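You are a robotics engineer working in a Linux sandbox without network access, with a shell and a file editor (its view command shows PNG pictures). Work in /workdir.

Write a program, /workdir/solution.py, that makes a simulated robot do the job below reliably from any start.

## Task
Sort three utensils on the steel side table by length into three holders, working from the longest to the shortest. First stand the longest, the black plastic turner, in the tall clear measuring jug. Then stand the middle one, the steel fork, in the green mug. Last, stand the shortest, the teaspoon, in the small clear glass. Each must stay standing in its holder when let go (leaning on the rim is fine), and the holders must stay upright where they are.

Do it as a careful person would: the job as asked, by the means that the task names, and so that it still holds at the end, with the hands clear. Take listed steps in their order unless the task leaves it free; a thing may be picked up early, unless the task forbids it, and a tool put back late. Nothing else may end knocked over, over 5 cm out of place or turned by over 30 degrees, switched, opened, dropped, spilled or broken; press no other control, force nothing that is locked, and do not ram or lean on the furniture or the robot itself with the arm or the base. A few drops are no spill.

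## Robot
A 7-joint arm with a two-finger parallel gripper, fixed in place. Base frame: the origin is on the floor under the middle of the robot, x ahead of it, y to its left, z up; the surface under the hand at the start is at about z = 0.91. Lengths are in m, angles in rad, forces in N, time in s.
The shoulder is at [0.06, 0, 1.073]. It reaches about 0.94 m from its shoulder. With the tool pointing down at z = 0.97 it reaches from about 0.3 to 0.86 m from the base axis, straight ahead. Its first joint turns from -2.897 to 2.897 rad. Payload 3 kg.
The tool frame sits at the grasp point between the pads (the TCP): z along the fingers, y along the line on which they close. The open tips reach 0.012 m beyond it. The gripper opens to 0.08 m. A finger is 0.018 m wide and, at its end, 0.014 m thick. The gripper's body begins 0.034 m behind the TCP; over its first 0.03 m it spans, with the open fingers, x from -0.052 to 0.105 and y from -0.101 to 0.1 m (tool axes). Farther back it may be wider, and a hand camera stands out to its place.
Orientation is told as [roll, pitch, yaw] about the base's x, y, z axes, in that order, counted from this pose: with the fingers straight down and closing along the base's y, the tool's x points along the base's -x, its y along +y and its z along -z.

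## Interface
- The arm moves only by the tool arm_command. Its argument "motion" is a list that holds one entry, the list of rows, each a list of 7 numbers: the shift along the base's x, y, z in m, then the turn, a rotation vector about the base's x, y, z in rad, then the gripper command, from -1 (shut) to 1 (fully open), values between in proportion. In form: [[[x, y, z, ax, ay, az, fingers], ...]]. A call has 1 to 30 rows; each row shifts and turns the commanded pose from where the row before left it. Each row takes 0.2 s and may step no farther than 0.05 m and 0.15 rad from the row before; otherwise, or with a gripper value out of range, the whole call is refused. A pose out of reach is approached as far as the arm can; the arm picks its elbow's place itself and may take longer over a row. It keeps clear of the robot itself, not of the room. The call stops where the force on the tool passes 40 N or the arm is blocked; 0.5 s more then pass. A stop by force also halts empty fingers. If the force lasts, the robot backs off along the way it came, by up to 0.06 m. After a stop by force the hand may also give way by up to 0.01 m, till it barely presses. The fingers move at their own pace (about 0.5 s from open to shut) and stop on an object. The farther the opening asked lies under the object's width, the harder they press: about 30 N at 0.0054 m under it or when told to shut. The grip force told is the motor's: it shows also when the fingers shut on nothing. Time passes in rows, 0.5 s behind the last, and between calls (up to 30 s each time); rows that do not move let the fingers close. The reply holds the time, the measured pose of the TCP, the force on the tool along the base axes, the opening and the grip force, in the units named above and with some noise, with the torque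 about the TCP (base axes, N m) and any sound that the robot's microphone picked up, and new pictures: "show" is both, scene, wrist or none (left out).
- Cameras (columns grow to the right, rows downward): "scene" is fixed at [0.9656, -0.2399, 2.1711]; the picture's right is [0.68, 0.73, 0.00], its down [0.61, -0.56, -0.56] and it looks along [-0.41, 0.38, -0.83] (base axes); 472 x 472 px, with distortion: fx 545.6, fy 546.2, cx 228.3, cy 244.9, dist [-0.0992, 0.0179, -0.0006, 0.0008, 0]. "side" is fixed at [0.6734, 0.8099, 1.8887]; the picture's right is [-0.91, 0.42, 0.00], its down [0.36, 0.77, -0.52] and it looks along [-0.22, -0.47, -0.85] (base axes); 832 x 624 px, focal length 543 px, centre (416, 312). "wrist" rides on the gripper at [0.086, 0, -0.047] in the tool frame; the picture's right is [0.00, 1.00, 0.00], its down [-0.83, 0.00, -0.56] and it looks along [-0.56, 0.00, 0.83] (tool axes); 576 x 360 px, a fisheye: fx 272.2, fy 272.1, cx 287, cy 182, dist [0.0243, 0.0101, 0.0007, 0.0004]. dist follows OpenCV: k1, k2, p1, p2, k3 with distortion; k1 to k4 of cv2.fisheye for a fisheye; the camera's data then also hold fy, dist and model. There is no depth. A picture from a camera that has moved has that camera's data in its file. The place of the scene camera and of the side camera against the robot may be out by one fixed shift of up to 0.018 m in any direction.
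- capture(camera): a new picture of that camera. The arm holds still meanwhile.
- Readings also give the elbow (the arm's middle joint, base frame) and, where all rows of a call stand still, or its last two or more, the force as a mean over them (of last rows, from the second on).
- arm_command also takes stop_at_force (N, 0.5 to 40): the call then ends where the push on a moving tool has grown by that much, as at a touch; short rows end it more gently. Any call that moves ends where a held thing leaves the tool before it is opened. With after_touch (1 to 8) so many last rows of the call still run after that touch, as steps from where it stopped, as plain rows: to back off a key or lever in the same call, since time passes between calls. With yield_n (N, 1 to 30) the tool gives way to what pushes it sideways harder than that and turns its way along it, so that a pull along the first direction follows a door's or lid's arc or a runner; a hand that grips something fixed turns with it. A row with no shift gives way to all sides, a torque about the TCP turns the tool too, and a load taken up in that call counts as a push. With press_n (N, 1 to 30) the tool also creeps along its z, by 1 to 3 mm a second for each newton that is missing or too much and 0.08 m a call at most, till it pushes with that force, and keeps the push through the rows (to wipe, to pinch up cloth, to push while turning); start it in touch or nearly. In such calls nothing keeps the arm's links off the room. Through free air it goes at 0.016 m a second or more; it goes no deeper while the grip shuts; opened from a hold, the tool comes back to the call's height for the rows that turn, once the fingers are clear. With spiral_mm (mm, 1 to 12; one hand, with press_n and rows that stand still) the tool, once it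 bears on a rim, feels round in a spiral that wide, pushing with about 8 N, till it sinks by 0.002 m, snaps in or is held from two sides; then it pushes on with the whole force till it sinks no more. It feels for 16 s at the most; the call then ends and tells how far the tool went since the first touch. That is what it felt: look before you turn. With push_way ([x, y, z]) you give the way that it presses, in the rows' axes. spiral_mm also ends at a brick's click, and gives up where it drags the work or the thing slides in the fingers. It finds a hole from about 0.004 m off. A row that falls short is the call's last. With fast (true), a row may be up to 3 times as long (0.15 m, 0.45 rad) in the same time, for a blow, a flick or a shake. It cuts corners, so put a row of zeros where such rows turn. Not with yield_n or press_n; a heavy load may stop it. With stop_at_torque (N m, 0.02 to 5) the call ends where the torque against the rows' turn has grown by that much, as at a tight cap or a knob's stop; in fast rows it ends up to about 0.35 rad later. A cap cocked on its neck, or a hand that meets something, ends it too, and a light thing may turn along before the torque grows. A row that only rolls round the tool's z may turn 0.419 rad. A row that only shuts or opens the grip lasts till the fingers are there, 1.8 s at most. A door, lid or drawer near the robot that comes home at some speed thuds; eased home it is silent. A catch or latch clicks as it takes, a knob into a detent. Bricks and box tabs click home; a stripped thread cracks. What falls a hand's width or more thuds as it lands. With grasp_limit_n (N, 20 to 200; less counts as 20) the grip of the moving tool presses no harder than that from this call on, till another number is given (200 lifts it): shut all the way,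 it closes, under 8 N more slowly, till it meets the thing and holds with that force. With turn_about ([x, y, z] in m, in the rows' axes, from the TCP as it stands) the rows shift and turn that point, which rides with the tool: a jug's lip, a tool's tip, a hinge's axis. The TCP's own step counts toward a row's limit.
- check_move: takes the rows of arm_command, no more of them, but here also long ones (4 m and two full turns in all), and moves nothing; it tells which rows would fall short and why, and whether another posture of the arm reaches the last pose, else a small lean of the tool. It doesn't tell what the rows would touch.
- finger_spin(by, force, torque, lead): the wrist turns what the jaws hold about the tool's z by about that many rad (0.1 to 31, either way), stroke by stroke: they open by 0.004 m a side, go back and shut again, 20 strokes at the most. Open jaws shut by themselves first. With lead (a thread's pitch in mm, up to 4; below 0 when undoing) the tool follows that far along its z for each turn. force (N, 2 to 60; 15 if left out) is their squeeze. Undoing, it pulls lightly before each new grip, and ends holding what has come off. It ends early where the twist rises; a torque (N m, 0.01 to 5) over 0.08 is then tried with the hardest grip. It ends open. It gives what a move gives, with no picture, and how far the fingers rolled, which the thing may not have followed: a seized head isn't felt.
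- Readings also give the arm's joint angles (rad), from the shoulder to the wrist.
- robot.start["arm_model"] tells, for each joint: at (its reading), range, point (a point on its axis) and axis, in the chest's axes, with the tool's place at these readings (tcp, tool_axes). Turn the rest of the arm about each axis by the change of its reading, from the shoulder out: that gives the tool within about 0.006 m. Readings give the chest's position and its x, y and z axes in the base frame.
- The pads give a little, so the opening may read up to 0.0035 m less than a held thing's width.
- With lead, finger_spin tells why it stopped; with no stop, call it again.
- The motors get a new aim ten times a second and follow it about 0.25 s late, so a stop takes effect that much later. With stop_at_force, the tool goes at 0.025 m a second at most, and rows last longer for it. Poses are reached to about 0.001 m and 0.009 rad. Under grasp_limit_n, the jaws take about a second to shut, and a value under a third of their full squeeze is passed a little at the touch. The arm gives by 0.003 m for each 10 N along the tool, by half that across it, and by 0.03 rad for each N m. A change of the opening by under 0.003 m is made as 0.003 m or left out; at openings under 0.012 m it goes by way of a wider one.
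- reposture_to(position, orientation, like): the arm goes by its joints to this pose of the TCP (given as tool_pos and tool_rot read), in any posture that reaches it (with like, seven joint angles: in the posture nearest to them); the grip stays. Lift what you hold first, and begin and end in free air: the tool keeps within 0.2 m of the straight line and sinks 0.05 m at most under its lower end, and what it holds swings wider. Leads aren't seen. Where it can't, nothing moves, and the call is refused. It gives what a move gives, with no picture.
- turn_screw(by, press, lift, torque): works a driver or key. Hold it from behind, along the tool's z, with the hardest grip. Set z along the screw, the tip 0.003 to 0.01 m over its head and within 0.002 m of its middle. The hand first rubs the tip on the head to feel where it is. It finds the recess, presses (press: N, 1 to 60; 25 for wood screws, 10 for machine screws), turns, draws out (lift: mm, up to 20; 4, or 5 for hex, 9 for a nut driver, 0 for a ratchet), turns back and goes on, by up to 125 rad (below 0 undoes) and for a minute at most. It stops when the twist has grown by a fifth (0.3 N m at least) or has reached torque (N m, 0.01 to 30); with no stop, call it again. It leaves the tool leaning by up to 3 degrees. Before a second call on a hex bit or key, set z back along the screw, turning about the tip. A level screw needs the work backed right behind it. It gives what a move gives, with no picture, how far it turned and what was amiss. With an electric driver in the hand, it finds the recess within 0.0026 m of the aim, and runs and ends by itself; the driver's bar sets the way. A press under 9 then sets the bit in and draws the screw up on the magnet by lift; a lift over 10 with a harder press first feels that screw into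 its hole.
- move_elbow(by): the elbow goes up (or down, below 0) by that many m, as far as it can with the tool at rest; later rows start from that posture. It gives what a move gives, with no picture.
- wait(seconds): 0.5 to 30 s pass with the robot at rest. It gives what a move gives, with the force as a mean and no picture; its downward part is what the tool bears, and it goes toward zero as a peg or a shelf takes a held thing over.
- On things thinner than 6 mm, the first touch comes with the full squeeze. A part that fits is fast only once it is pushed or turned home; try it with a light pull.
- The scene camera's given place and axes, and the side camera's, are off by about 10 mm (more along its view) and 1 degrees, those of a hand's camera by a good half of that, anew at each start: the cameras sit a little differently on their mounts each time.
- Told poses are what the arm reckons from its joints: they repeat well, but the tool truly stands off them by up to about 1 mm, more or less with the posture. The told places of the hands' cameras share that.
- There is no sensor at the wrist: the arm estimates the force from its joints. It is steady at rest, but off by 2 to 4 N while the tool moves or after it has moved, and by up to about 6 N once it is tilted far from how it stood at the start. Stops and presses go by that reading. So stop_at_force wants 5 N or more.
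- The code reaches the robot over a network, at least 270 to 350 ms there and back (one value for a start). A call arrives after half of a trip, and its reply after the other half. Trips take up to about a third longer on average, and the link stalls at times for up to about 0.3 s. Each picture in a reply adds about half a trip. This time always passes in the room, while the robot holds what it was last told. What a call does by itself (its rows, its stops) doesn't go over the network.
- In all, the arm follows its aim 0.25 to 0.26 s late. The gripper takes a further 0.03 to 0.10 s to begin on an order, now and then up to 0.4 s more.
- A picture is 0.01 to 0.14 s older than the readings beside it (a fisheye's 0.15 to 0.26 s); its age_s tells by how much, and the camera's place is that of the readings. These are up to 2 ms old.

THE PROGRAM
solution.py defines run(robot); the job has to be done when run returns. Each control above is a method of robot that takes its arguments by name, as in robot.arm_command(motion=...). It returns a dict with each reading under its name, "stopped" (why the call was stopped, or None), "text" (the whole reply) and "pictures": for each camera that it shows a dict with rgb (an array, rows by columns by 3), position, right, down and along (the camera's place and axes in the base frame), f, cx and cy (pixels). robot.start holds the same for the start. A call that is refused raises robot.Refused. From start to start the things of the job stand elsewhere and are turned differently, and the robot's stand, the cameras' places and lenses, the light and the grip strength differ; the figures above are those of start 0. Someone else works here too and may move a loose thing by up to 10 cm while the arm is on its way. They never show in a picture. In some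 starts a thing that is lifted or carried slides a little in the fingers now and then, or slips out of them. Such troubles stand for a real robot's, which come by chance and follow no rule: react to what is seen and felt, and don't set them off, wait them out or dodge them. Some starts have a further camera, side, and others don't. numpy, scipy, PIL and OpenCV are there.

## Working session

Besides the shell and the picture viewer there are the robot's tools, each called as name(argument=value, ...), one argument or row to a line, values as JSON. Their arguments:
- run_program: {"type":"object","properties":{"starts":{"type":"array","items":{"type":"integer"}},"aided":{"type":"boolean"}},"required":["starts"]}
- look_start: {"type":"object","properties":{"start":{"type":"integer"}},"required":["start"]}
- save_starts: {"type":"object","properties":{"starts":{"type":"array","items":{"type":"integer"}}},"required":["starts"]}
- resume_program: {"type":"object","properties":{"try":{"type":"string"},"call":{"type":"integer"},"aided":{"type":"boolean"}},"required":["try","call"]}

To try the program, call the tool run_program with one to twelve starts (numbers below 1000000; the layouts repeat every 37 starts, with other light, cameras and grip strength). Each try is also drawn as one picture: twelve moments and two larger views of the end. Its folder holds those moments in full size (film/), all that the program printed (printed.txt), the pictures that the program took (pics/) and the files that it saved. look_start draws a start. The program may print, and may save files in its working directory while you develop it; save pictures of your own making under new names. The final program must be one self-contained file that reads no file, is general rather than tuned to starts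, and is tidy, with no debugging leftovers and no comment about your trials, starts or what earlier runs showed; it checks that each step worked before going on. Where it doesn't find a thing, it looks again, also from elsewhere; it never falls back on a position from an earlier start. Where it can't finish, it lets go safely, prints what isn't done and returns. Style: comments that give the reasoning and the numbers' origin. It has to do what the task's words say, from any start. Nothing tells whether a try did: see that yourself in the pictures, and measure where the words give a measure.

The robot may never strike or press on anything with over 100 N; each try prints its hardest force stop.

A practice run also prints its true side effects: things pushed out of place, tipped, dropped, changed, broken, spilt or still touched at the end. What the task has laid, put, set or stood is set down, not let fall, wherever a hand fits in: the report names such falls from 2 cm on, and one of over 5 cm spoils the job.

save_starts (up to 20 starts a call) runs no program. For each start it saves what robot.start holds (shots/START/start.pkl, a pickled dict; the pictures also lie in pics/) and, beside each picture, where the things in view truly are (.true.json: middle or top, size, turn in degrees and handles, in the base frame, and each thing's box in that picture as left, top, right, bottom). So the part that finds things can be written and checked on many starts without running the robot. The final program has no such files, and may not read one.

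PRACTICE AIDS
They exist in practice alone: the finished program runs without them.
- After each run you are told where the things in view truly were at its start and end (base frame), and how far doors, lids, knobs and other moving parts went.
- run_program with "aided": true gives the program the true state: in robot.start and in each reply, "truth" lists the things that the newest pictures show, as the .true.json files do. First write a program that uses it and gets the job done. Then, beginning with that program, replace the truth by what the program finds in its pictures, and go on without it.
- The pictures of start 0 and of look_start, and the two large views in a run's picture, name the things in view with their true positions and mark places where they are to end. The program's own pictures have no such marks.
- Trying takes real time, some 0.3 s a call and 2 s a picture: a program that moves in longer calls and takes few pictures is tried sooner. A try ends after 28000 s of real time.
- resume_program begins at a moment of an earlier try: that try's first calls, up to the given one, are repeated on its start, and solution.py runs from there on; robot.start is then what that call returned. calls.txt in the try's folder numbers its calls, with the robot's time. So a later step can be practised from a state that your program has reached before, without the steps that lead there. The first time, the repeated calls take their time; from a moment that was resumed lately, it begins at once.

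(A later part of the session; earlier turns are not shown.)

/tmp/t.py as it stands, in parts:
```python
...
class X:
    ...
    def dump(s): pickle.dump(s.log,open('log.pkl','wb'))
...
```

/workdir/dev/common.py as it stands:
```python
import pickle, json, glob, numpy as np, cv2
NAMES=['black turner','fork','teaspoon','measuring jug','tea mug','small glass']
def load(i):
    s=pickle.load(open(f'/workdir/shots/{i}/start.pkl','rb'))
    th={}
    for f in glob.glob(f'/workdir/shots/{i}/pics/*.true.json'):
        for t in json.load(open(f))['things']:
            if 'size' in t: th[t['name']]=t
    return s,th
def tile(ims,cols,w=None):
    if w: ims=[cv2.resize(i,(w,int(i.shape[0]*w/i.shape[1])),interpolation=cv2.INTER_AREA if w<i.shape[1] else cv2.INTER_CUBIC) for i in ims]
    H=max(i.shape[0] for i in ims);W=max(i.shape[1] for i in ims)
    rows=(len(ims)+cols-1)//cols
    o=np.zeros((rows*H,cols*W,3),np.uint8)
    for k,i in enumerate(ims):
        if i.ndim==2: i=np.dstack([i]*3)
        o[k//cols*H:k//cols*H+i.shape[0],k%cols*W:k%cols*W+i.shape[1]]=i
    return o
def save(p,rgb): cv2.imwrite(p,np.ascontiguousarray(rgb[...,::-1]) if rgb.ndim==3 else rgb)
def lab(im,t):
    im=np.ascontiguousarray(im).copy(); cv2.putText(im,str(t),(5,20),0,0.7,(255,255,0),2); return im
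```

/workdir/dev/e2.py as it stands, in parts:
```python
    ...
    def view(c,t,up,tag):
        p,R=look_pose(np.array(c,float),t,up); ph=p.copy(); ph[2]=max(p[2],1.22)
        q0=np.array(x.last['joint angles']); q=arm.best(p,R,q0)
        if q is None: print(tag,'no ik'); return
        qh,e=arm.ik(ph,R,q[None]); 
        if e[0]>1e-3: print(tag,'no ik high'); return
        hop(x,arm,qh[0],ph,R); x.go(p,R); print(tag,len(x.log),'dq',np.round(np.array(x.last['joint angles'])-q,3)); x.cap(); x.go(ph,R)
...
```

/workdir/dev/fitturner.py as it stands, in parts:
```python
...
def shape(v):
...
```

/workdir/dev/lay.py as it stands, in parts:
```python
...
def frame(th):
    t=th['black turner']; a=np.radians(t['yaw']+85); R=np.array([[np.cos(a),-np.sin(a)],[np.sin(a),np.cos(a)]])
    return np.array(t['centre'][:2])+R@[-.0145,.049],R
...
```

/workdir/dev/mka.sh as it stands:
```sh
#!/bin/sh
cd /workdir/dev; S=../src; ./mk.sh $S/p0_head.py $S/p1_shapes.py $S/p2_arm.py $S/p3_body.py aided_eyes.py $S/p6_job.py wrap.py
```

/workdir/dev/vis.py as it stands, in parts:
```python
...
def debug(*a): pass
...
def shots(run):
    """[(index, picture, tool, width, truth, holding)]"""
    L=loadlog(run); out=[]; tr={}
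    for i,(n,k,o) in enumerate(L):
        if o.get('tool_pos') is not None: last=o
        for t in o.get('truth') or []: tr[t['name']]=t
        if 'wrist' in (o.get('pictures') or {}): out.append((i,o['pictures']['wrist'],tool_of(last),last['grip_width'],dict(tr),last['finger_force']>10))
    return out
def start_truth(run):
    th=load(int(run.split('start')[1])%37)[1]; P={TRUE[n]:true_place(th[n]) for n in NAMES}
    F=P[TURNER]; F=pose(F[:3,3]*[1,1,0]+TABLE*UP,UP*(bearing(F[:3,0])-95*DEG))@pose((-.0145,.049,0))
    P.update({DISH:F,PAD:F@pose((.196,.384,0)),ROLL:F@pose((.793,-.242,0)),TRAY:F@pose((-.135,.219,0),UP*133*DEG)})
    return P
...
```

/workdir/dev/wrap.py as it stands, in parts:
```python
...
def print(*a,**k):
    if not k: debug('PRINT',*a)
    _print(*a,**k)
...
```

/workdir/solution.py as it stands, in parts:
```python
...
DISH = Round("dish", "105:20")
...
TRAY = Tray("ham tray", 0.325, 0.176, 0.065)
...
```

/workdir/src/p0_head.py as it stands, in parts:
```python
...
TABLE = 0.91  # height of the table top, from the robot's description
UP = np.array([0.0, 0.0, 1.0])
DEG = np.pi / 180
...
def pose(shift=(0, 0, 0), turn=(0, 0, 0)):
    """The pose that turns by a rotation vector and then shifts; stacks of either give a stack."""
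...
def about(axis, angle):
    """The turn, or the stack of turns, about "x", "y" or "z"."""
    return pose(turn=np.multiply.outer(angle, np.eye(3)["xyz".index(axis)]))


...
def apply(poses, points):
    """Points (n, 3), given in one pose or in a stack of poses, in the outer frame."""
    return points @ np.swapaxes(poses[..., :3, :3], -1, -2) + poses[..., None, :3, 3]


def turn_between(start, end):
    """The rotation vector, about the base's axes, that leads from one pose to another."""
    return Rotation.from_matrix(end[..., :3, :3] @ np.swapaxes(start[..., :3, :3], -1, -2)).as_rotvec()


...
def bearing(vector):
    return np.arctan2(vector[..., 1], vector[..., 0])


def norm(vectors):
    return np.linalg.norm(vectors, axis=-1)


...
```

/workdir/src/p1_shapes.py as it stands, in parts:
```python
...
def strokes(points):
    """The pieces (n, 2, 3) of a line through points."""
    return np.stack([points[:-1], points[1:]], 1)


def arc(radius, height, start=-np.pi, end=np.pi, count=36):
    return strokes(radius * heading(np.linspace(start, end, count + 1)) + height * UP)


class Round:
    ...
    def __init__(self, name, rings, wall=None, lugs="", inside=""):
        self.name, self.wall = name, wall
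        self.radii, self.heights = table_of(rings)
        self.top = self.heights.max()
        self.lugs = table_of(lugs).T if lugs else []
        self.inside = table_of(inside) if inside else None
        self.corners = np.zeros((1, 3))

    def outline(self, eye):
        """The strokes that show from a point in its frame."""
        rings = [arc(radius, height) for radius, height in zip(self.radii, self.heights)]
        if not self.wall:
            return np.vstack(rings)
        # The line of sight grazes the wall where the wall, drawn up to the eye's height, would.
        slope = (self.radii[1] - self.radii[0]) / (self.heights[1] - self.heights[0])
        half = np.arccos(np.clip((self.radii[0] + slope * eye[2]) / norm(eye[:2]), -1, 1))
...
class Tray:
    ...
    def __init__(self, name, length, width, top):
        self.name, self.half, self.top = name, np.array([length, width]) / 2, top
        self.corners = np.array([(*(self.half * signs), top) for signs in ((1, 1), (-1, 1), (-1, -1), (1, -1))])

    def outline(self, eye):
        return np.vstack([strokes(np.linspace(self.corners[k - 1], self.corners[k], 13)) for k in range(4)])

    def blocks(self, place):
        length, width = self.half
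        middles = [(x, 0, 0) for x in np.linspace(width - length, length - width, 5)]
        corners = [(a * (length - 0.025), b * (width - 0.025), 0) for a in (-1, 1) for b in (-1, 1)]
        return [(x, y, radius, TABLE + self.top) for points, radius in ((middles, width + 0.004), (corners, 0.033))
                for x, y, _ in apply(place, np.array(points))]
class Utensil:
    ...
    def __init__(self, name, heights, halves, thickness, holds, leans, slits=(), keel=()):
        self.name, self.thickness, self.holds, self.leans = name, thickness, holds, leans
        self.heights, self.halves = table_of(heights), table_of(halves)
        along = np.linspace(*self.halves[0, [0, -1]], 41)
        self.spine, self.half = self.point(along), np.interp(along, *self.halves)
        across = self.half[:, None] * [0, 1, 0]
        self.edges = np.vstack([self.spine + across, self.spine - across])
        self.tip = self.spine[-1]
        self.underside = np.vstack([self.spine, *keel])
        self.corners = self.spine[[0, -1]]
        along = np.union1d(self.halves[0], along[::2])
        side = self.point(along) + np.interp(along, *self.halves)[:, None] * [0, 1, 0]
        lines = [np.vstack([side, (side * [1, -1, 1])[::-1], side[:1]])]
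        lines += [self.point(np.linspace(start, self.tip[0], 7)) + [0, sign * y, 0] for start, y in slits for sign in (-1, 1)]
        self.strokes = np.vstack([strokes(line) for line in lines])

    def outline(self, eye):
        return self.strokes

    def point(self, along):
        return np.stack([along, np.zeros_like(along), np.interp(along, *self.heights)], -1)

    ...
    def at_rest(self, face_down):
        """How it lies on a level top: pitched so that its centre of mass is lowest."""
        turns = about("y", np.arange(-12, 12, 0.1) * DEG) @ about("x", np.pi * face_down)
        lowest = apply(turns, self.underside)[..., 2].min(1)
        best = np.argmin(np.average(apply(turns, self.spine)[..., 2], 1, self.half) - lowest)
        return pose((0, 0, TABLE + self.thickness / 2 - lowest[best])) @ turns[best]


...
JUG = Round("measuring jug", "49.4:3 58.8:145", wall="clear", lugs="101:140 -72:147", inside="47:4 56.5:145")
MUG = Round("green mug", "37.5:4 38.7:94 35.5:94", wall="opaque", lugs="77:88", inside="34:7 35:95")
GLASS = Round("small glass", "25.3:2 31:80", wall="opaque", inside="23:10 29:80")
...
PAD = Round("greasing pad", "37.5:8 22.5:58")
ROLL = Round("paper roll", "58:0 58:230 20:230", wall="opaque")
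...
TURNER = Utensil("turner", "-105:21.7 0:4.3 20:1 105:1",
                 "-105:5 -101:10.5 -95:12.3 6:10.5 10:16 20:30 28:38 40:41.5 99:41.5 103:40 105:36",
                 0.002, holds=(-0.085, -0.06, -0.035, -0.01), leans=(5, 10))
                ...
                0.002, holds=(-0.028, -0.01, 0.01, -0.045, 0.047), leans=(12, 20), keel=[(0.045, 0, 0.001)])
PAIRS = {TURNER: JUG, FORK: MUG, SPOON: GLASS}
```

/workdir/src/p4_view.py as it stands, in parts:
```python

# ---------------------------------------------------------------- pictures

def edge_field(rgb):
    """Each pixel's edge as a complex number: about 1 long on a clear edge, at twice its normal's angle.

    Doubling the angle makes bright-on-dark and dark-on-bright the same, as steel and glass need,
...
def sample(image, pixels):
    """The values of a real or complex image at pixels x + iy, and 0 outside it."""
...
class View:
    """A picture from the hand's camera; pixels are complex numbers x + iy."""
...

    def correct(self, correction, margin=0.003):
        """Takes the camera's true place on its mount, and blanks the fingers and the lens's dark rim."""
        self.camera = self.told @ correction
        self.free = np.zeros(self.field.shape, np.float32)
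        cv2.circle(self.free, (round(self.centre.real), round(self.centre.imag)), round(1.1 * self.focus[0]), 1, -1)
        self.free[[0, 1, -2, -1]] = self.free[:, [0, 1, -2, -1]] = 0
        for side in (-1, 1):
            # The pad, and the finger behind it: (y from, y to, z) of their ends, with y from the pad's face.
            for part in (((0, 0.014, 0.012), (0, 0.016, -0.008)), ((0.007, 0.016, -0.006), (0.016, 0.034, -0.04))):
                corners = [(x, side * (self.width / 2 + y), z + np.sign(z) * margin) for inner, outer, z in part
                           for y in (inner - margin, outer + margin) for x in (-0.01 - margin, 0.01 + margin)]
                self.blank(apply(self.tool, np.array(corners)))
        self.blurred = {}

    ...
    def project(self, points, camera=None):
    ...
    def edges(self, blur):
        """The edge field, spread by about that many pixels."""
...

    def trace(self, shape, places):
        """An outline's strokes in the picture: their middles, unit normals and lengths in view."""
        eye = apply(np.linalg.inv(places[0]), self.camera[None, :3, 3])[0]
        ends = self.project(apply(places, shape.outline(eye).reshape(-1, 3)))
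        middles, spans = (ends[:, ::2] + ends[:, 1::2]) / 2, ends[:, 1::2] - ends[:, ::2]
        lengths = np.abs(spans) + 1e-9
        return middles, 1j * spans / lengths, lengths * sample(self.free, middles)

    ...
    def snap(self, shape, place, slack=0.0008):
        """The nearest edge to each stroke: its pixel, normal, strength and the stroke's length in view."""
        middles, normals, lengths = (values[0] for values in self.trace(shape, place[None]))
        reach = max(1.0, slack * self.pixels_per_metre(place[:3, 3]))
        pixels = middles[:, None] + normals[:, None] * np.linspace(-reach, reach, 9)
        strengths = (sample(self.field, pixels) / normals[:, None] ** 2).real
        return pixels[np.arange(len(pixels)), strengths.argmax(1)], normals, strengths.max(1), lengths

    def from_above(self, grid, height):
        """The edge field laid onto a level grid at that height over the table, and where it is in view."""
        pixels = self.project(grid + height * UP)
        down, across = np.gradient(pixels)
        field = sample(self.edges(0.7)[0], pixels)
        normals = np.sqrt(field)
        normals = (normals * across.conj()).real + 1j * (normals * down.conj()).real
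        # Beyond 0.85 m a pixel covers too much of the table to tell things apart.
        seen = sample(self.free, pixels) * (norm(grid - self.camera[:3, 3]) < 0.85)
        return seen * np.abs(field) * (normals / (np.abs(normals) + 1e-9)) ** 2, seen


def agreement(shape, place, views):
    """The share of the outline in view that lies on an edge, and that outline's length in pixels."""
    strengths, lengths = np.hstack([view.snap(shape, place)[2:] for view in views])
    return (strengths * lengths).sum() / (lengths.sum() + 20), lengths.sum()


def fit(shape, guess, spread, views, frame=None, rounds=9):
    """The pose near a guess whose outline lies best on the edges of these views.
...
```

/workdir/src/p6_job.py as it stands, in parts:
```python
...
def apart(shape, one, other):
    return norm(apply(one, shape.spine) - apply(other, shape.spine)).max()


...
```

View /workdir/dev/a.png

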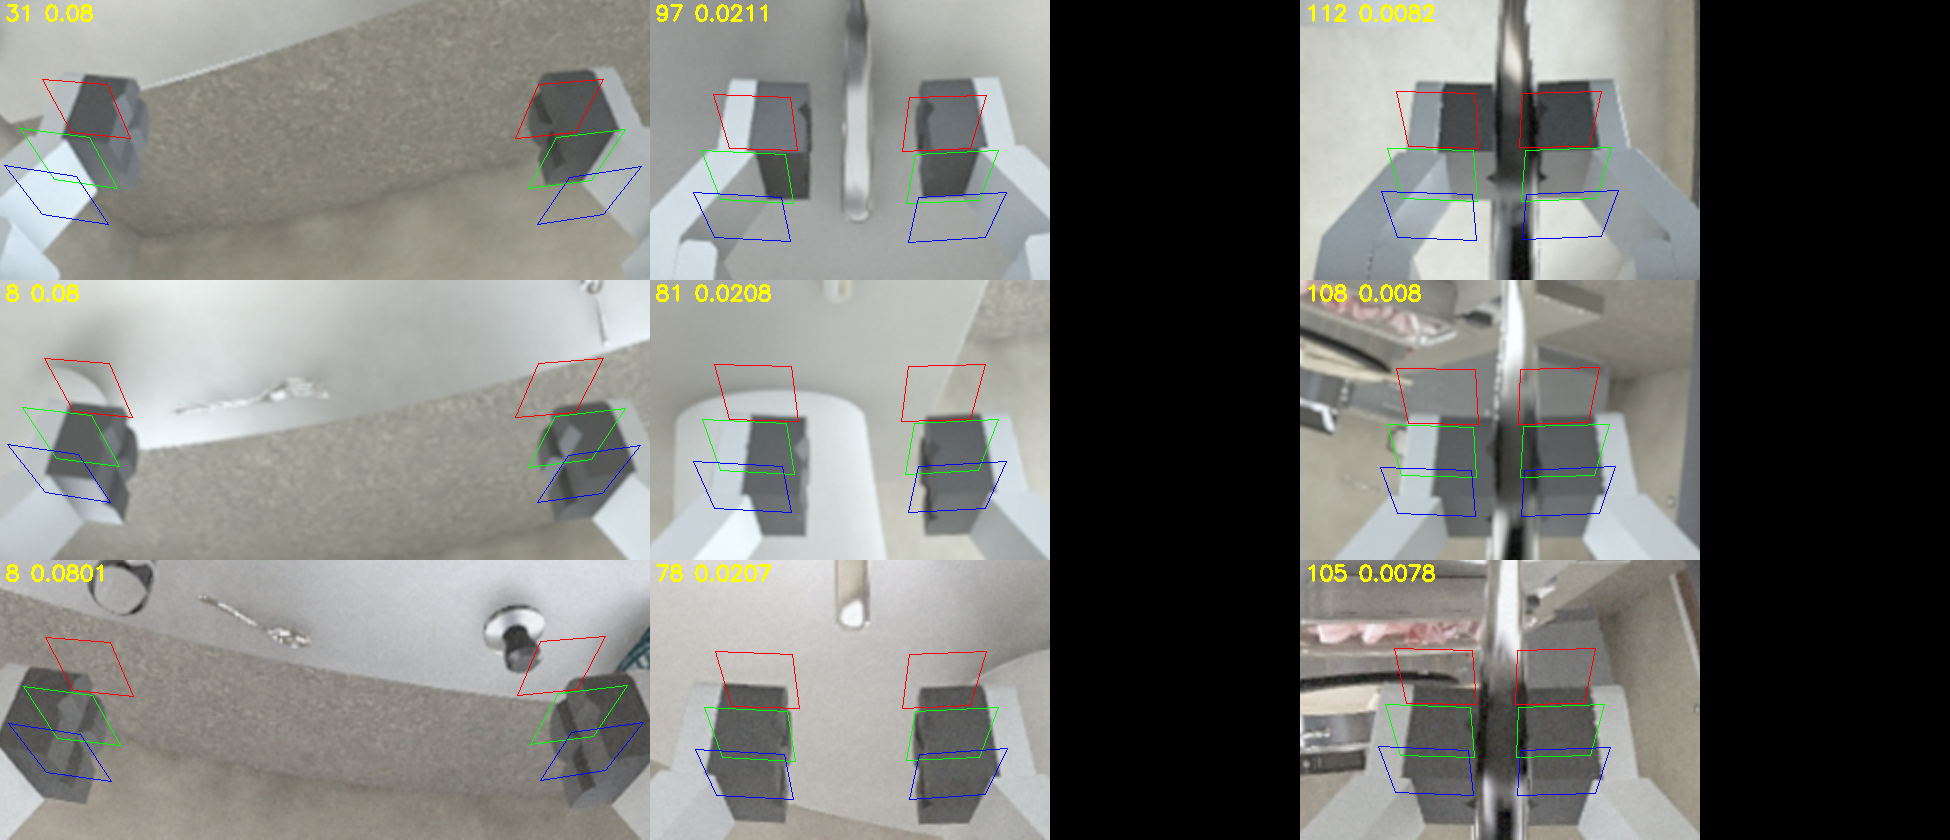

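```bash
cd /workdir/dev; cat > t2.py <<'E'
from vis import *
A={}
for i in range(37):
    P=start_truth(f'x_start{i}')
    for sh,p in P.items(): A.setdefault(sh.name,[]).append([*p[:2,3],norm(p[:2,3]-[.06,0]),bearing(p[:3,3]-[.06,0,0])/DEG])
for k,v in A.items(): print(k,np.round(np.min(v,0),2),np.round(np.max(v,0),2))
print([ (i,round(bearing(start_truth(f'x_start{i}')[DISH][:3,0])/DEG)) for i in range(37)])
E
python t2.py; ls /workdir/runs; du -sh /workdir/runs; df -h /workdir | tail -1
```

```text
turner [ 0.12  0.12  0.31 18.02] [ 0.44  0.43  0.45 81.11]
fork [  0.47  -0.15   0.54 -12.03] [ 0.84  0.55  0.84 52.15]
teaspoon [0.26 0.09 0.57 9.13] [ 0.76  0.76  0.87 71.85]
measuring jug [  0.38  -0.4    0.33 -43.5 ] [ 0.85  0.21  0.8  25.94]
green mug [  0.27  -0.1    0.28 -11.55] [ 0.74  0.46  0.74 46.12]
small glass [ 0.19 -0.11  0.45 -7.49] [ 0.88  0.7   0.87 76.14]
dish [ 0.1   0.17  0.35 22.77] [ 0.46  0.48  0.49 84.18]
greasing pad [ 0.3   0.31  0.78 20.87] [ 0.87  0.86  0.92 73.29]
paper roll [  0.86  -0.56   0.85 -34.85] [ 1.    0.24  0.98 14.62]
ham tray [-3.00e-02  4.20e-01  5.60e-01  4.27e+01] [ 0.51  0.7   0.7  98.49]
[(0, 0), (1, 0), (2, 0), (3, 0), (4, 0), (5, 0), (6, 0), (7, 0), (8, 0), (9, 0), (10, 0), (11, 0), (12, 0), (13, 0), (14, 0), (15, -44), (16, 0), (17, 0), (18, 0), (19, 0), (20, 0), (21, 0), (22, 0), (23, 0), (24, 0), (25, 0), (26, 0), (27, 0), (28, 0), (29, 0), (30, 0), (31, 0), (32, 0), (33, 0), (34, 0), (35, 0), (36, 0)]
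003_start0
004_start35
005_start0
005_start1
005_start12
005_start15
005_start18
005_start2
005_start20
005_start3
005_start5
005_start8
006_start0
006_start1
006_start12
006_start15
006_start18
006_start3
006_start5
006_start8
007_start0
007_start1
008_start1
008_start2
008_start3
008_start4
008_start5
008_start6
008_start7
008_start8
009_start10
009_start14
009_start15
009_start18
009_start2
009_start4
009_start5
009_start7
1.3G	/workdir/runs
/dev/vda        252G  2.8G   79G   4% /
```

```bash
cd /workdir/src; python - <<'E'
import re
s=open('p1_shapes.py').read()
s=s.replace('''        self.corners = np.zeros((1, 3))

    def outline(self, eye):
        """The strokes that show from a point in its frame."""''','''        self.corners = np.zeros((1, 3))
        self.rests, self.turns = [pose(TABLE * UP)], [0]

    def levels(self):
        """Its outline from above, in parts that each lie at about one height."""
        return [arc(radius, height) for radius, height in zip(self.radii[:2], self.heights)]

    def outline(self, eye):
        """The strokes that show from a point in its frame."""''')
s=s.replace('''((1, 1), (-1, 1), (-1, -1), (1, -1))])

    def outline(self, eye):
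        return np.vstack([strokes(np.linspace(self.corners[k - 1], self.corners[k], 13)) for k in range(4)])
''','''((1, 1), (-1, 1), (-1, -1), (1, -1))])
        self.strokes = np.vstack([strokes(np.linspace(self.corners[k - 1], self.corners[k], 13)) for k in range(4)])
        self.rests, self.turns = [pose(TABLE * UP)], np.arange(0, 180, 3) * DEG

    def levels(self):
        return [self.strokes]

    def outline(self, eye):
        return self.strokes
''')
s=s.replace('''        self.strokes = np.vstack([strokes(line) for line in lines])

''','''        self.strokes = np.vstack([strokes(line) for line in lines])
        self.rests, self.turns = [self.at_rest(False), self.at_rest(True)], np.arange(0, 360, 4) * DEG

    def levels(self):
        return [self.strokes]

''')
s=s.replace('''PAIRS = {TURNER''','''# On the dish, the turner's blade lies 9.7 mm over the table and its handle rests on the rim.
TURNER.rests.append(pose((TABLE + 0.0097) * UP, (0, 2 * DEG, 0)))
PAIRS = {TURNER''')
open('p1_shapes.py','w').write(s)
s=open('p4_view.py').read()
s=s.replace("def correct(self, correction, margin=0.003):","def correct(self, correction, margin=0.002):")
s=s.replace('''        pixels = self.project(grid + height * UP)
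        down, across = np.gradient(pixels)
        field = sample(self.edges(0.7)[0], pixels)
        normals = np.sqrt(field)
        normals = (normals * across.conj()).real + 1j * (normals * down.conj()).real
        # Beyond 0.85 m a pixel covers too much of the table to tell things apart.
        seen = sample(self.free, pixels) * (norm(grid - self.camera[:3, 3]) < 0.85)
        return seen * np.abs(field) * (normals / (np.abs(normals) + 1e-9)) ** 2, seen
''','''        pixels = np.complex64(self.project(grid + height * UP))
        down, across = np.gradient(pixels)
        field, gain = self.edges(0.4 * CELL * self.focus[0] / (self.camera[2, 3] - TABLE))
        field = gain * sample(field, pixels)
        normals = np.sqrt(field)
        normals = (normals * across.conj()).real + 1j * (normals * down.conj()).real
        # Far parts count for less, by the pixels that they have for each cell.
        seen = sample(self.free, pixels) * np.minimum(np.minimum(np.abs(down), np.abs(across)), 2)
        return seen * np.abs(field) * (normals / (np.abs(normals) + 1e-9)) ** 2, seen
''')
s=s.replace('''laid onto a level grid at that height over the table, and where it is in view."""''','''laid onto a level grid, raised to that height, and how well each cell is seen."""''')
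s=s.replace('''# ---------------------------------------------------------------- pictures
''','''# ---------------------------------------------------------------- pictures

CELL = 0.003  # of the grids on which things are searched for: about half the thinnest handle

''')
s+='''

def stencil(lines):
    """Strokes drawn from above onto cells round the origin, as edges like those of the pictures."""
    spans = (lines[:, 1] - lines[:, 0]) @ [1, 1j, 0]
    cells = np.round(np.linspace(lines[:, 0], lines[:, 1], 17)[1::2, :, :2] / CELL).astype(int)
    reach = np.abs(cells).max()
    drawn = np.zeros((2 * reach + 1, 2 * reach + 1), np.complex64)
    np.add.at(drawn, (cells[..., 1] + reach, cells[..., 0] + reach), -spans ** 2 / np.abs(spans) / 8)
    return drawn


def candidates(shape, views, low, high, count, slack=0):
    """The places between two corners where an outline best matches the edges, seen from above.

    With `slack` the views may disagree by that many metres, as before the camera is corrected.
    """
    x, y = np.meshgrid(np.arange(low[0], high[0], CELL), np.arange(low[1], high[1], CELL))
    grid = np.dstack([x, y, np.zeros_like(x)])
    levels = [apply(shape.rests[0], lines) for lines in shape.levels()]
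    scores, weights = np.zeros((len(shape.turns), *x.shape), np.float32), 0
    for group in [[view] for view in views] if slack else [views]:
        part = np.zeros_like(scores)
        for lines in levels:
            field, seen = (sum(parts) for parts in zip(*(view.from_above(grid, lines[..., 2].mean()) for view in group)))
            weights += seen * norm(lines[:, 1] - lines[:, 0]).sum()
            for score, turn in zip(part, shape.turns):
                drawn = stencil(apply(about("z", turn), lines))
                for side in (np.real, np.imag):
                    score += cv2.filter2D(np.float32(side(field)), -1, np.float32(side(drawn)), borderType=cv2.BORDER_CONSTANT)
        size = 2 * round(slack / CELL) + 1
        scores += [cv2.blur(cv2.dilate(score, np.ones((size, size))), (size, size)) for score in part]
    # Halfway between a sum and a mean over the views: a match gains by being seen often.
    scores /= np.sqrt(cv2.blur(weights / weights.max(), (21, 21)) + 0.2)
    places, apart_by = [], np.abs(np.angle(np.exp(1j * np.subtract.outer(shape.turns, shape.turns))))
    for _ in range(count):
        turn, row, column = np.unravel_index(scores.argmax(), scores.shape)
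        places.append(pose(grid[row, column], shape.turns[turn] * UP))
        scores[apart_by[turn] < 0.5, max(row - 8, 0):row + 9, max(column - 8, 0):column + 9] = 0
    return places
'''
open('p4_view.py','w').write(s)
E
cd ../dev; sed -i 's/UP\*133\*DEG/UP*44*DEG/' vis.py
cat > t3.py <<'E'
from vis import *
def survey_views(run,corr=np.eye(4),n=None):
    V=[]
    for i,p,T,w,tr,h in shots(run):
        if w<.075 or h: break
        V.append(View(p,T,w,corr))
    return V[:n]
if __name__=='__main__':
  for run in sys.argv[1:]:
    V=survey_views(run,n=4); P=start_truth(run); t=time.time(); out=[]
    for sh in (MUG,DISH,GLASS,JUG,PAD,ROLL):
        C=candidates(sh,V,(-.2,-.8),(1.15,1.05),6,.009)
        d=[norm((c-P[sh])[:2,3]) for c in C]; k=np.argmin(d); out.append(f'{sh.name.split()[-1]} #{k} {1e3*d[k]:.0f}')
    print(run,len(V),*out,round(time.time()-t,1),sep=' | ',flush=True)
E
python t3.py 009_start{2,4,5,7,10,14,15,18} 006_start{0,1,3,8,12}
```

```text
009_start2 | 4 | mug #0 2 | dish #0 3 | glass #2 7 | jug #0 2 | pad #3 420 | roll #2 12 | 13.7
009_start4 | 4 | mug #0 5 | dish #0 4 | glass #0 2 | jug #0 9 | pad #2 6 | roll #0 258 | 11.9
009_start5 | 4 | mug #0 10 | dish #0 7 | glass #0 9 | jug #1 20 | pad #1 3 | roll #3 22 | 10.2
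009_start7 | 4 | mug #0 9 | dish #0 1 | glass #0 7 | jug #0 6 | pad #5 12 | roll #1 20 | 10.9
009_start10 | 4 | mug #0 3 | dish #0 5 | glass #0 5 | jug #0 6 | pad #0 10 | roll #5 86 | 10.6
009_start14 | 4 | mug #0 6 | dish #0 9 | glass #0 7 | jug #0 4 | pad #1 13 | roll #4 92 | 10.0
009_start15 | 4 | mug #0 4 | dish #0 6 | glass #0 6 | jug #0 7 | pad #1 8 | roll #0 22 | 10.7
009_start18 | 4 | mug #0 6 | dish #0 9 | glass #2 15 | jug #0 9 | pad #4 16 | roll #4 133 | 11.0
006_start0 | 4 | mug #0 3 | dish #0 3 | glass #0 3 | jug #0 2 | pad #1 221 | roll #0 81 | 8.7
006_start1 | 4 | mug #0 1 | dish #0 2 | glass #0 8 | jug #0 2 | pad #4 431 | roll #3 105 | 8.4
006_start3 | 4 | mug #0 5 | dish #0 10 | glass #0 6 | jug #0 8 | pad #4 9 | roll #2 92 | 9.6
006_start8 | 4 | mug #0 9 | dish #0 3 | glass #0 6 | jug #0 12 | pad #4 10 | roll #3 730 | 8.3
006_start12 | 4 | mug #0 9 | dish #0 7 | glass #2 428 | jug #0 8 | pad #2 9 | roll #4 410 | 8.6
```

```bash
cd /workdir/src; python - <<'E'
s=open('p4_view.py').read()
s=s.replace('''    def trace(self, shape, places):
        """An outline's strokes in the picture: their middles, unit normals and lengths in view."""
        eye = apply(np.linalg.inv(places[0]), self.camera[None, :3, 3])[0]
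        ends = self.project(apply(places, shape.outline(eye).reshape(-1, 3)))
''','''    def outline(self, shape, place):
        return shape.outline(eye=(np.linalg.inv(place) @ self.camera)[:3, 3])

    def trace(self, shape, places):
        """An outline's strokes in the picture: their middles, unit normals and lengths in view."""
        ends = self.project(apply(places, self.outline(shape, places[0]).reshape(-1, 3)))
''')
s=s.replace('''    strengths, lengths = np.hstack([view.snap(shape, place)[2:] for view in views])''','''    strengths, lengths = np.hstack([np.array(view.snap(shape, place)[2:]) for view in views])''')
s+='''

def calibrate(places, views, correction, doubt):
    """The camera's correction and the things' places that together fit the edges of all views best.

    With `doubt` each view first finds the things by itself, within about that many metres.
    """
    marks = []
    for (k, (shape, place)), view in itertools.product(enumerate(places.items()), views):
        if doubt and agreement(shape, place, [view])[1] > 60:
            place = fit(shape, place, (doubt, doubt, doubt / 2, 0, 0, 0), [view])
        share, length = agreement(shape, place, [view])
        if share > 0.35 and length > 60:
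            pixels, normals, strengths, lengths = view.snap(shape, place)
            # An edge is placed to about half a pixel, however long its stroke.
            weights = (strengths > 0.3) * np.clip(lengths, 0, 4) ** 0.5 / 0.5
            marks.append((k, view, apply(places[shape], view.outline(shape, place).mean(1)), pixels, weights / normals))
    stated = np.repeat([0.007, 0.6 * DEG], 3)  # the mount's error, from the robot's description

    def misses(unknowns):
        mount, shifts = pose(unknowns[:3], unknowns[3:6]), np.pad(unknowns[6:].reshape(-1, 2), ((0, 0), (0, 1)))
        return np.hstack([unknowns[:6] / stated, unknowns[6:] / 0.05] + [
            ((view.project(points + shifts[k], view.told @ mount) - pixels) * across).real
            for k, view, points, pixels, across in marks])

    start = np.hstack([correction[:3, 3], turn_between(np.eye(4), correction), np.zeros(2 * len(places))])
    best = least_squares(misses, start, loss="soft_l1", f_scale=2, x_scale=0.01).x
    debug('calib', len(marks), np.round(best[:6] * [1e3, 1e3, 1e3, 57.3, 57.3, 57.3], 1), np.round(np.abs(misses(best)).mean(), 2))
    return pose(best[:3], best[3:6]), {shape: pose((*shift, 0)) @ place
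                                       for (shape, place), shift in zip(places.items(), best[6:].reshape(-1, 2))}
'''
open('p4_view.py','w').write(s)
E
cd ../dev; cat > t4.py <<'E'
from t3 import *
import vis
vis.debug=lambda *a: print('   ',*a)
CAL={}
for run in sys.argv[1:]:
    V=survey_views(run); P=start_truth(run); t=time.time(); C=np.eye(4)
    print(run,len(V))
    for v in V: v.correct(C,.01)
    pl={sh:P[sh] for sh in (MUG,DISH)}
    for shapes,doubt in (((),.008),((JUG,GLASS),.002),((),0)):
        pl.update({sh:P[sh] for sh in shapes})
        C,pl=calibrate(pl,V,C,doubt)
        for v in V: v.correct(C)
    print('   ',*[f'{sh.name} {np.round(1e3*(p-P[sh])[:2,3],1)} {agreement(sh,p,V)[0]:.2f}' for sh,p in pl.items()],round(time.time()-t,1))
    pickle.dump((C,{sh.name:p for sh,p in pl.items()}),open(f'cal_{run}.pkl','wb'))
E
python t4.py 009_start{2,4,5,7,10,14,15,18} 006_start{0,1,3,8,12}
```

```text
009_start2 11
    calib 14 [-0.1 -3.2  3.5 -0.1 -0.1  0.1] 1.36
    calib 27 [ 0.9 -2.7  3.4 -0.  -0.2  0.1] 1.34
    calib 26 [ 0.9 -2.8  3.4 -0.  -0.2  0. ] 1.32
    green mug [ 1.5 -0.8] 0.64 dish [-0.3 -0.7] 0.78 measuring jug [-1.3 -0.7] 0.55 small glass [-0.3 -1.8] 0.50 2.7
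009_start4 11
    calib 12 [ 0.9 -1.7  7.4 -0.3  0.3 -0.2] 1.43
    calib 27 [ 0.9 -1.3  7.2 -0.3  0.3 -0.2] 1.54
    calib 27 [ 1.1 -1.   7.2 -0.2  0.3 -0.3] 1.48
    green mug [0.1 0.1] 0.63 dish [ 1.  -0.2] 0.70 measuring jug [ 0.3 -0.1] 0.57 small glass [0.9 0.5] 0.64 2.4
009_start5 11
    calib 13 [ 5.9 -3.8 10.1 -0.1  0.   0.7] 1.49p4_view:108: RuntimeWarning: divide by zero encountered in divide
p4_view:101: RuntimeWarning: divide by zero encountered in divide
p4_view:208: RuntimeWarning: divide by zero encountered in divide
p4_view:208: RuntimeWarning: invalid value encountered in divide
Traceback (most recent call last):
  File "/workdir/dev/t4.py", line 12, in <module>
    C,pl=calibrate(pl,V,C,doubt)
         ~~~~~~~~~^^^^^^^^^^^^^^
  File "p4_view", line 218, in calibrate
ValueError: Residuals are not finite in the initial point.
```

```bash
cd /workdir/src; python - <<'E'
s=open('p4_view.py').read()
s=s.replace('''ends[:, 1::2] - ends[:, ::2]
        lengths = np.abs(spans) + 1e-9
''','''ends[:, 1::2] - ends[:, ::2] + 1e-9
        lengths = np.abs(spans)
''')
open('p4_view.py','w').write(s)
E
cd ../dev; python t4.py 009_start{5,7,10,14,15,18} 006_start{0,1,3,5,8,12,15,18} 008_start{1,2,3,4,5,6,7,8} | grep -v calib | paste - - | sed 's/green //; s/measuring //; s/small //; s/  */ /g'
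cat > t5.py <<'E'
from t3 import *
ims=[]
for run in sys.argv[1:]:
    C,pl=pickle.load(open(f'cal_{run}.pkl','rb'))
    S=shots(run)
    for i,p,T,w,tr,h in [S[2]]:
            v=View(p,T,w,C); k=2
            im=cv2.resize(np.uint8(255*(p['rgb']/255)**.6),None,fx=k,fy=k,interpolation=cv2.INTER_CUBIC)
            im=np.uint8(im*cv2.resize(.8+.2*v.free,None,fx=k,fy=k)[...,None])
            for side in (-1,1):
                for z,c in ((.012,(255,0,0)),(-.005,(0,0,255))):
                    q=v.project(apply(T,np.array([(x,side*(w/2+y),z) for x,y in ((.009,0),(.009,.014),(-.009,.014),(-.009,0))])))
                    cv2.polylines(im,[np.int32(np.c_[q.real+.5,q.imag+.5]*k)],True,c,1)
            ims.append(lab(im[460:,150:1000],f'{run} {np.round(C[:3,3]*1e3)}'))
save('a.png',tile(ims,2))
E
python t5.py 009_start{2,4,5,7,10,14,15,18}
```

```text
009_start5 11	 mug [-1.2 0.6] 0.57 dish [ 0.6 -1.9] 0.79 jug [-1.9 -0.7] 0.56 glass [-1.6 -2.5] 0.62 3.0
009_start7 11	 mug [-1.5 -1.3] 0.60 dish [-0.9 0.8] 0.79 jug [-0.5 0.6] 0.56 glass [-0.8 -0.2] 0.65 3.4
009_start10 8	 mug [-1.2 -1.5] 0.55 dish [-0.5 -0.9] 0.78 jug [-0.6 -0.4] 0.54 glass [-0.9 -0.6] 0.61 2.4
009_start14 8	 mug [0. 1.3] 0.65 dish [-1.3 -0.4] 0.78 jug [-1.8 0.4] 0.53 glass [-1.3 0.7] 0.62 2.5
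009_start15 11	 mug [-1.2 0.6] 0.68 dish [ 0.2 -0.6] 0.78 jug [-1.4 0.6] 0.58 glass [-0.6 0.2] 0.60 3.0
009_start18 8	 mug [-0. 2.4] 0.67 dish [-0. 0.7] 0.77 jug [-1.4 1.3] 0.59 glass [-2.2 0. ] 0.52 2.5
006_start0 7	 mug [ 1.6 -0.7] 0.56 dish [ 0.7 -0.7] 0.82 jug [-0.9 -0.9] 0.55 glass [ 0.2 -1.4] 0.57 2.3
006_start1 7	 mug [ 1.6 -1.9] 0.59 dish [ 0.5 -3. ] 0.78 jug [ 0.2 -2.8] 0.52 glass [ 0.9 -3.7] 0.59 2.1
006_start3 7	 mug [ 1.3 -1.9] 0.59 dish [ 2.4 -0.9] 0.81 jug [ 1.6 -1.2] 0.55 glass [ 2.1 -2.4] 0.57 2.8
006_start5 7	 mug [-1.3 -0.6] 0.58 dish [-0.1 -3.4] 0.77 jug [-2.1 -0.9] 0.53 glass [-1.7 -3.2] 0.62 2.4
006_start8 7	 mug [ 0.6 -0.6] 0.65 dish [ 0.1 -0.6] 0.79 jug [ 0.7 -0.2] 0.48 glass [-0.4 -0.7] 0.61 2.5
006_start12 7	 mug [1.4 0.9] 0.57 dish [-0.3 -1.4] 0.79 jug [-1.2 0.5] 0.44 glass [-0.9 -1.9] 0.53 2.1
006_start15 7	 mug [-0.7 -0.1] 0.67 dish [ 0.5 -1.3] 0.79 jug [-0.4 0.3] 0.59 glass [-0.6 -0.3] 0.56 2.5
006_start18 7	 mug [0.6 1.3] 0.67 dish [ 0.4 -0.3] 0.78 jug [-1. -0.] 0.59 glass [-0.8 -0.5] 0.49 2.8
008_start1 1	 mug [6.8 9.5] 0.61 dish [0. 0.] 0.00 jug [5.5 7.3] 0.62 glass [0. 0.] 0.19 0.3
008_start2 1	 mug [ 3.3 -0.9] 0.64 dish [ 0.4 -3.2] 0.72 jug [0.7 0.2] 0.63 glass [1. 0.1] 0.41 0.4
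008_start3 1	 mug [-5.4 -5.9] 0.57 dish [-0.8 -6. ] 0.73 jug [-4.9 3.5] 0.44 glass [ -5. -12.] 0.58 0.4
008_start4 1	 mug [ 3.7 -10.9] 0.65 dish [ 0.4 -5.5] 0.56 jug [0. 0.] 0.03 glass [ 2.6 -4.8] 0.57 0.3
008_start5 1	 mug [ 0.8 -0.2] 0.55 dish [-0.8 -2.2] 0.70 jug [1.4 1.9] 0.48 glass [1.7 0.9] 0.50 0.4
008_start6 1	 mug [7. 4.1] 0.56 dish [ 5.6 -1. ] 0.73 jug [4.6 7. ] 0.44 glass [1.9 0.7] 0.51 0.4
008_start7 1	 mug [-3.9 2.1] 0.59 dish [-1.7 1.4] 0.70 jug [-0.6 4.7] 0.61 glass [-2.1 1.8] 0.61 0.6
008_start8 1	 mug [ 5.5 -19. ] 0.53 dish [ -2.8 -10.7] 0.71 jug [0. 0.] 0.12 glass [ -1.1 -12.6] 0.55 0.5
```

View /workdir/dev/a.png

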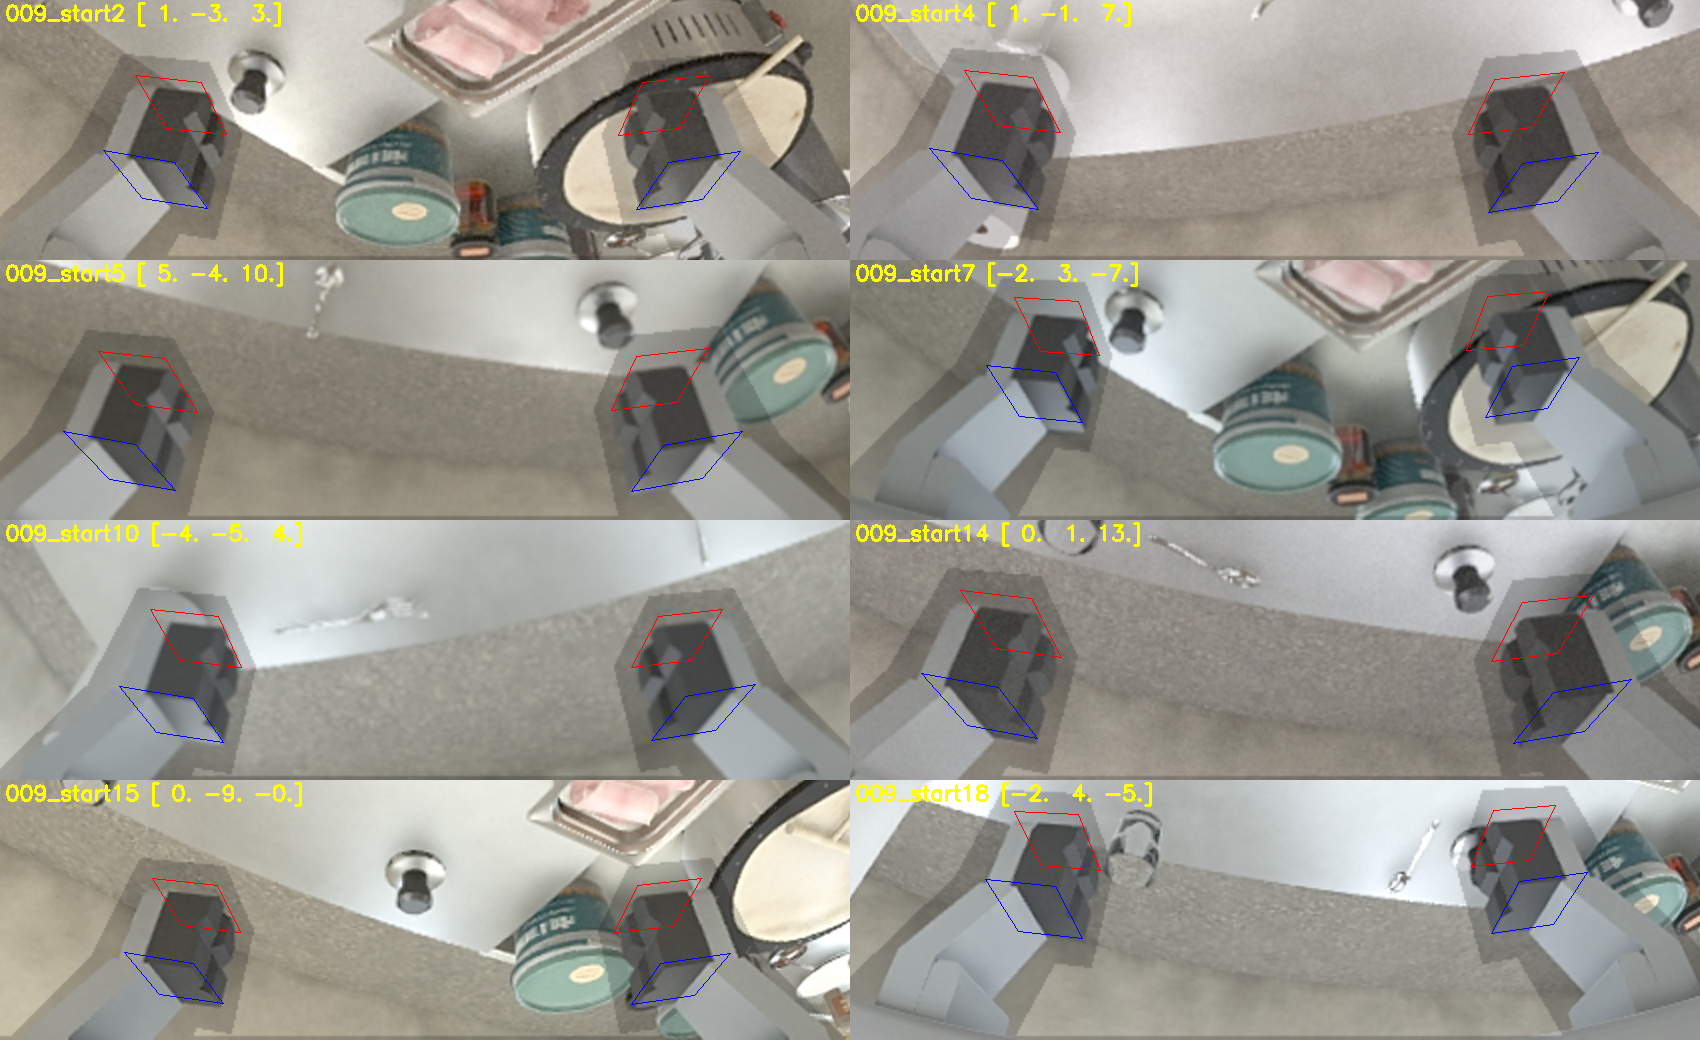

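```bash
cd /workdir/dev; rm cal_008*; cat > t6.py <<'E'
from t3 import *
def cal_views(run):
    C,pl=pickle.load(open(f'cal_{run}.pkl','rb')); V=survey_views(run,C); P=start_truth(run)
    for sh in P:
        if sh.name in pl: P[sh]=pl[sh.name]
    return V,P
def crop(v,sh,place,size=300,gamma=.7,extra=(),dots=True):
    m,n,l=v.trace(sh,place[None]); m=m[0]; c=complex((m.real.min()+m.real.max())/2,(m.imag.min()+m.imag.max())/2); r=max(np.ptp(m.real),np.ptp(m.imag))*.75+5
    k=size/(2*r); M=np.array([[k,0,size/2-k*c.real],[0,k,size/2-k*c.imag]])
    im=cv2.warpAffine(np.uint8(255*(v.rgb/255)**gamma),M,(size,size),flags=cv2.INTER_CUBIC)
    for s2,p2,col in [(sh,place,(255,0,0)),*extra][not dots:]:
        m,n,l=v.trace(s2,p2[None])
        for p,ll in zip(m[0],l[0]):
            q=(p-c)*k+size/2*(1+1j)
            if abs(q)<1e4: cv2.circle(im,(int(q.real*16),int(q.imag*16)),18,col if ll>0 else (0,0,255),-1,cv2.LINE_AA,4)
    return im
if __name__=='__main__':
    ims=[]
    D=[cal_views(r) for r in ('009_start2','009_start7','009_start14')]
    for sh in (MUG,JUG,GLASS,PAD,ROLL,TRAY):
        for V,P in D:
            pl=P[sh]
            if sh in (PAD,ROLL,TRAY): pl=fit(sh,pl,(.01,.01,0,0,0,.05*(sh is TRAY)),V)
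            for v in sorted(V,key=lambda v:-agreement(sh,pl,[v])[1])[:2]: ims.append(lab(crop(v,sh,pl),'%.2f'%agreement(sh,pl,[v])[0]))
    save('a.png',tile(ims,6))
E
python t6.py
```

```text
(no output)
```

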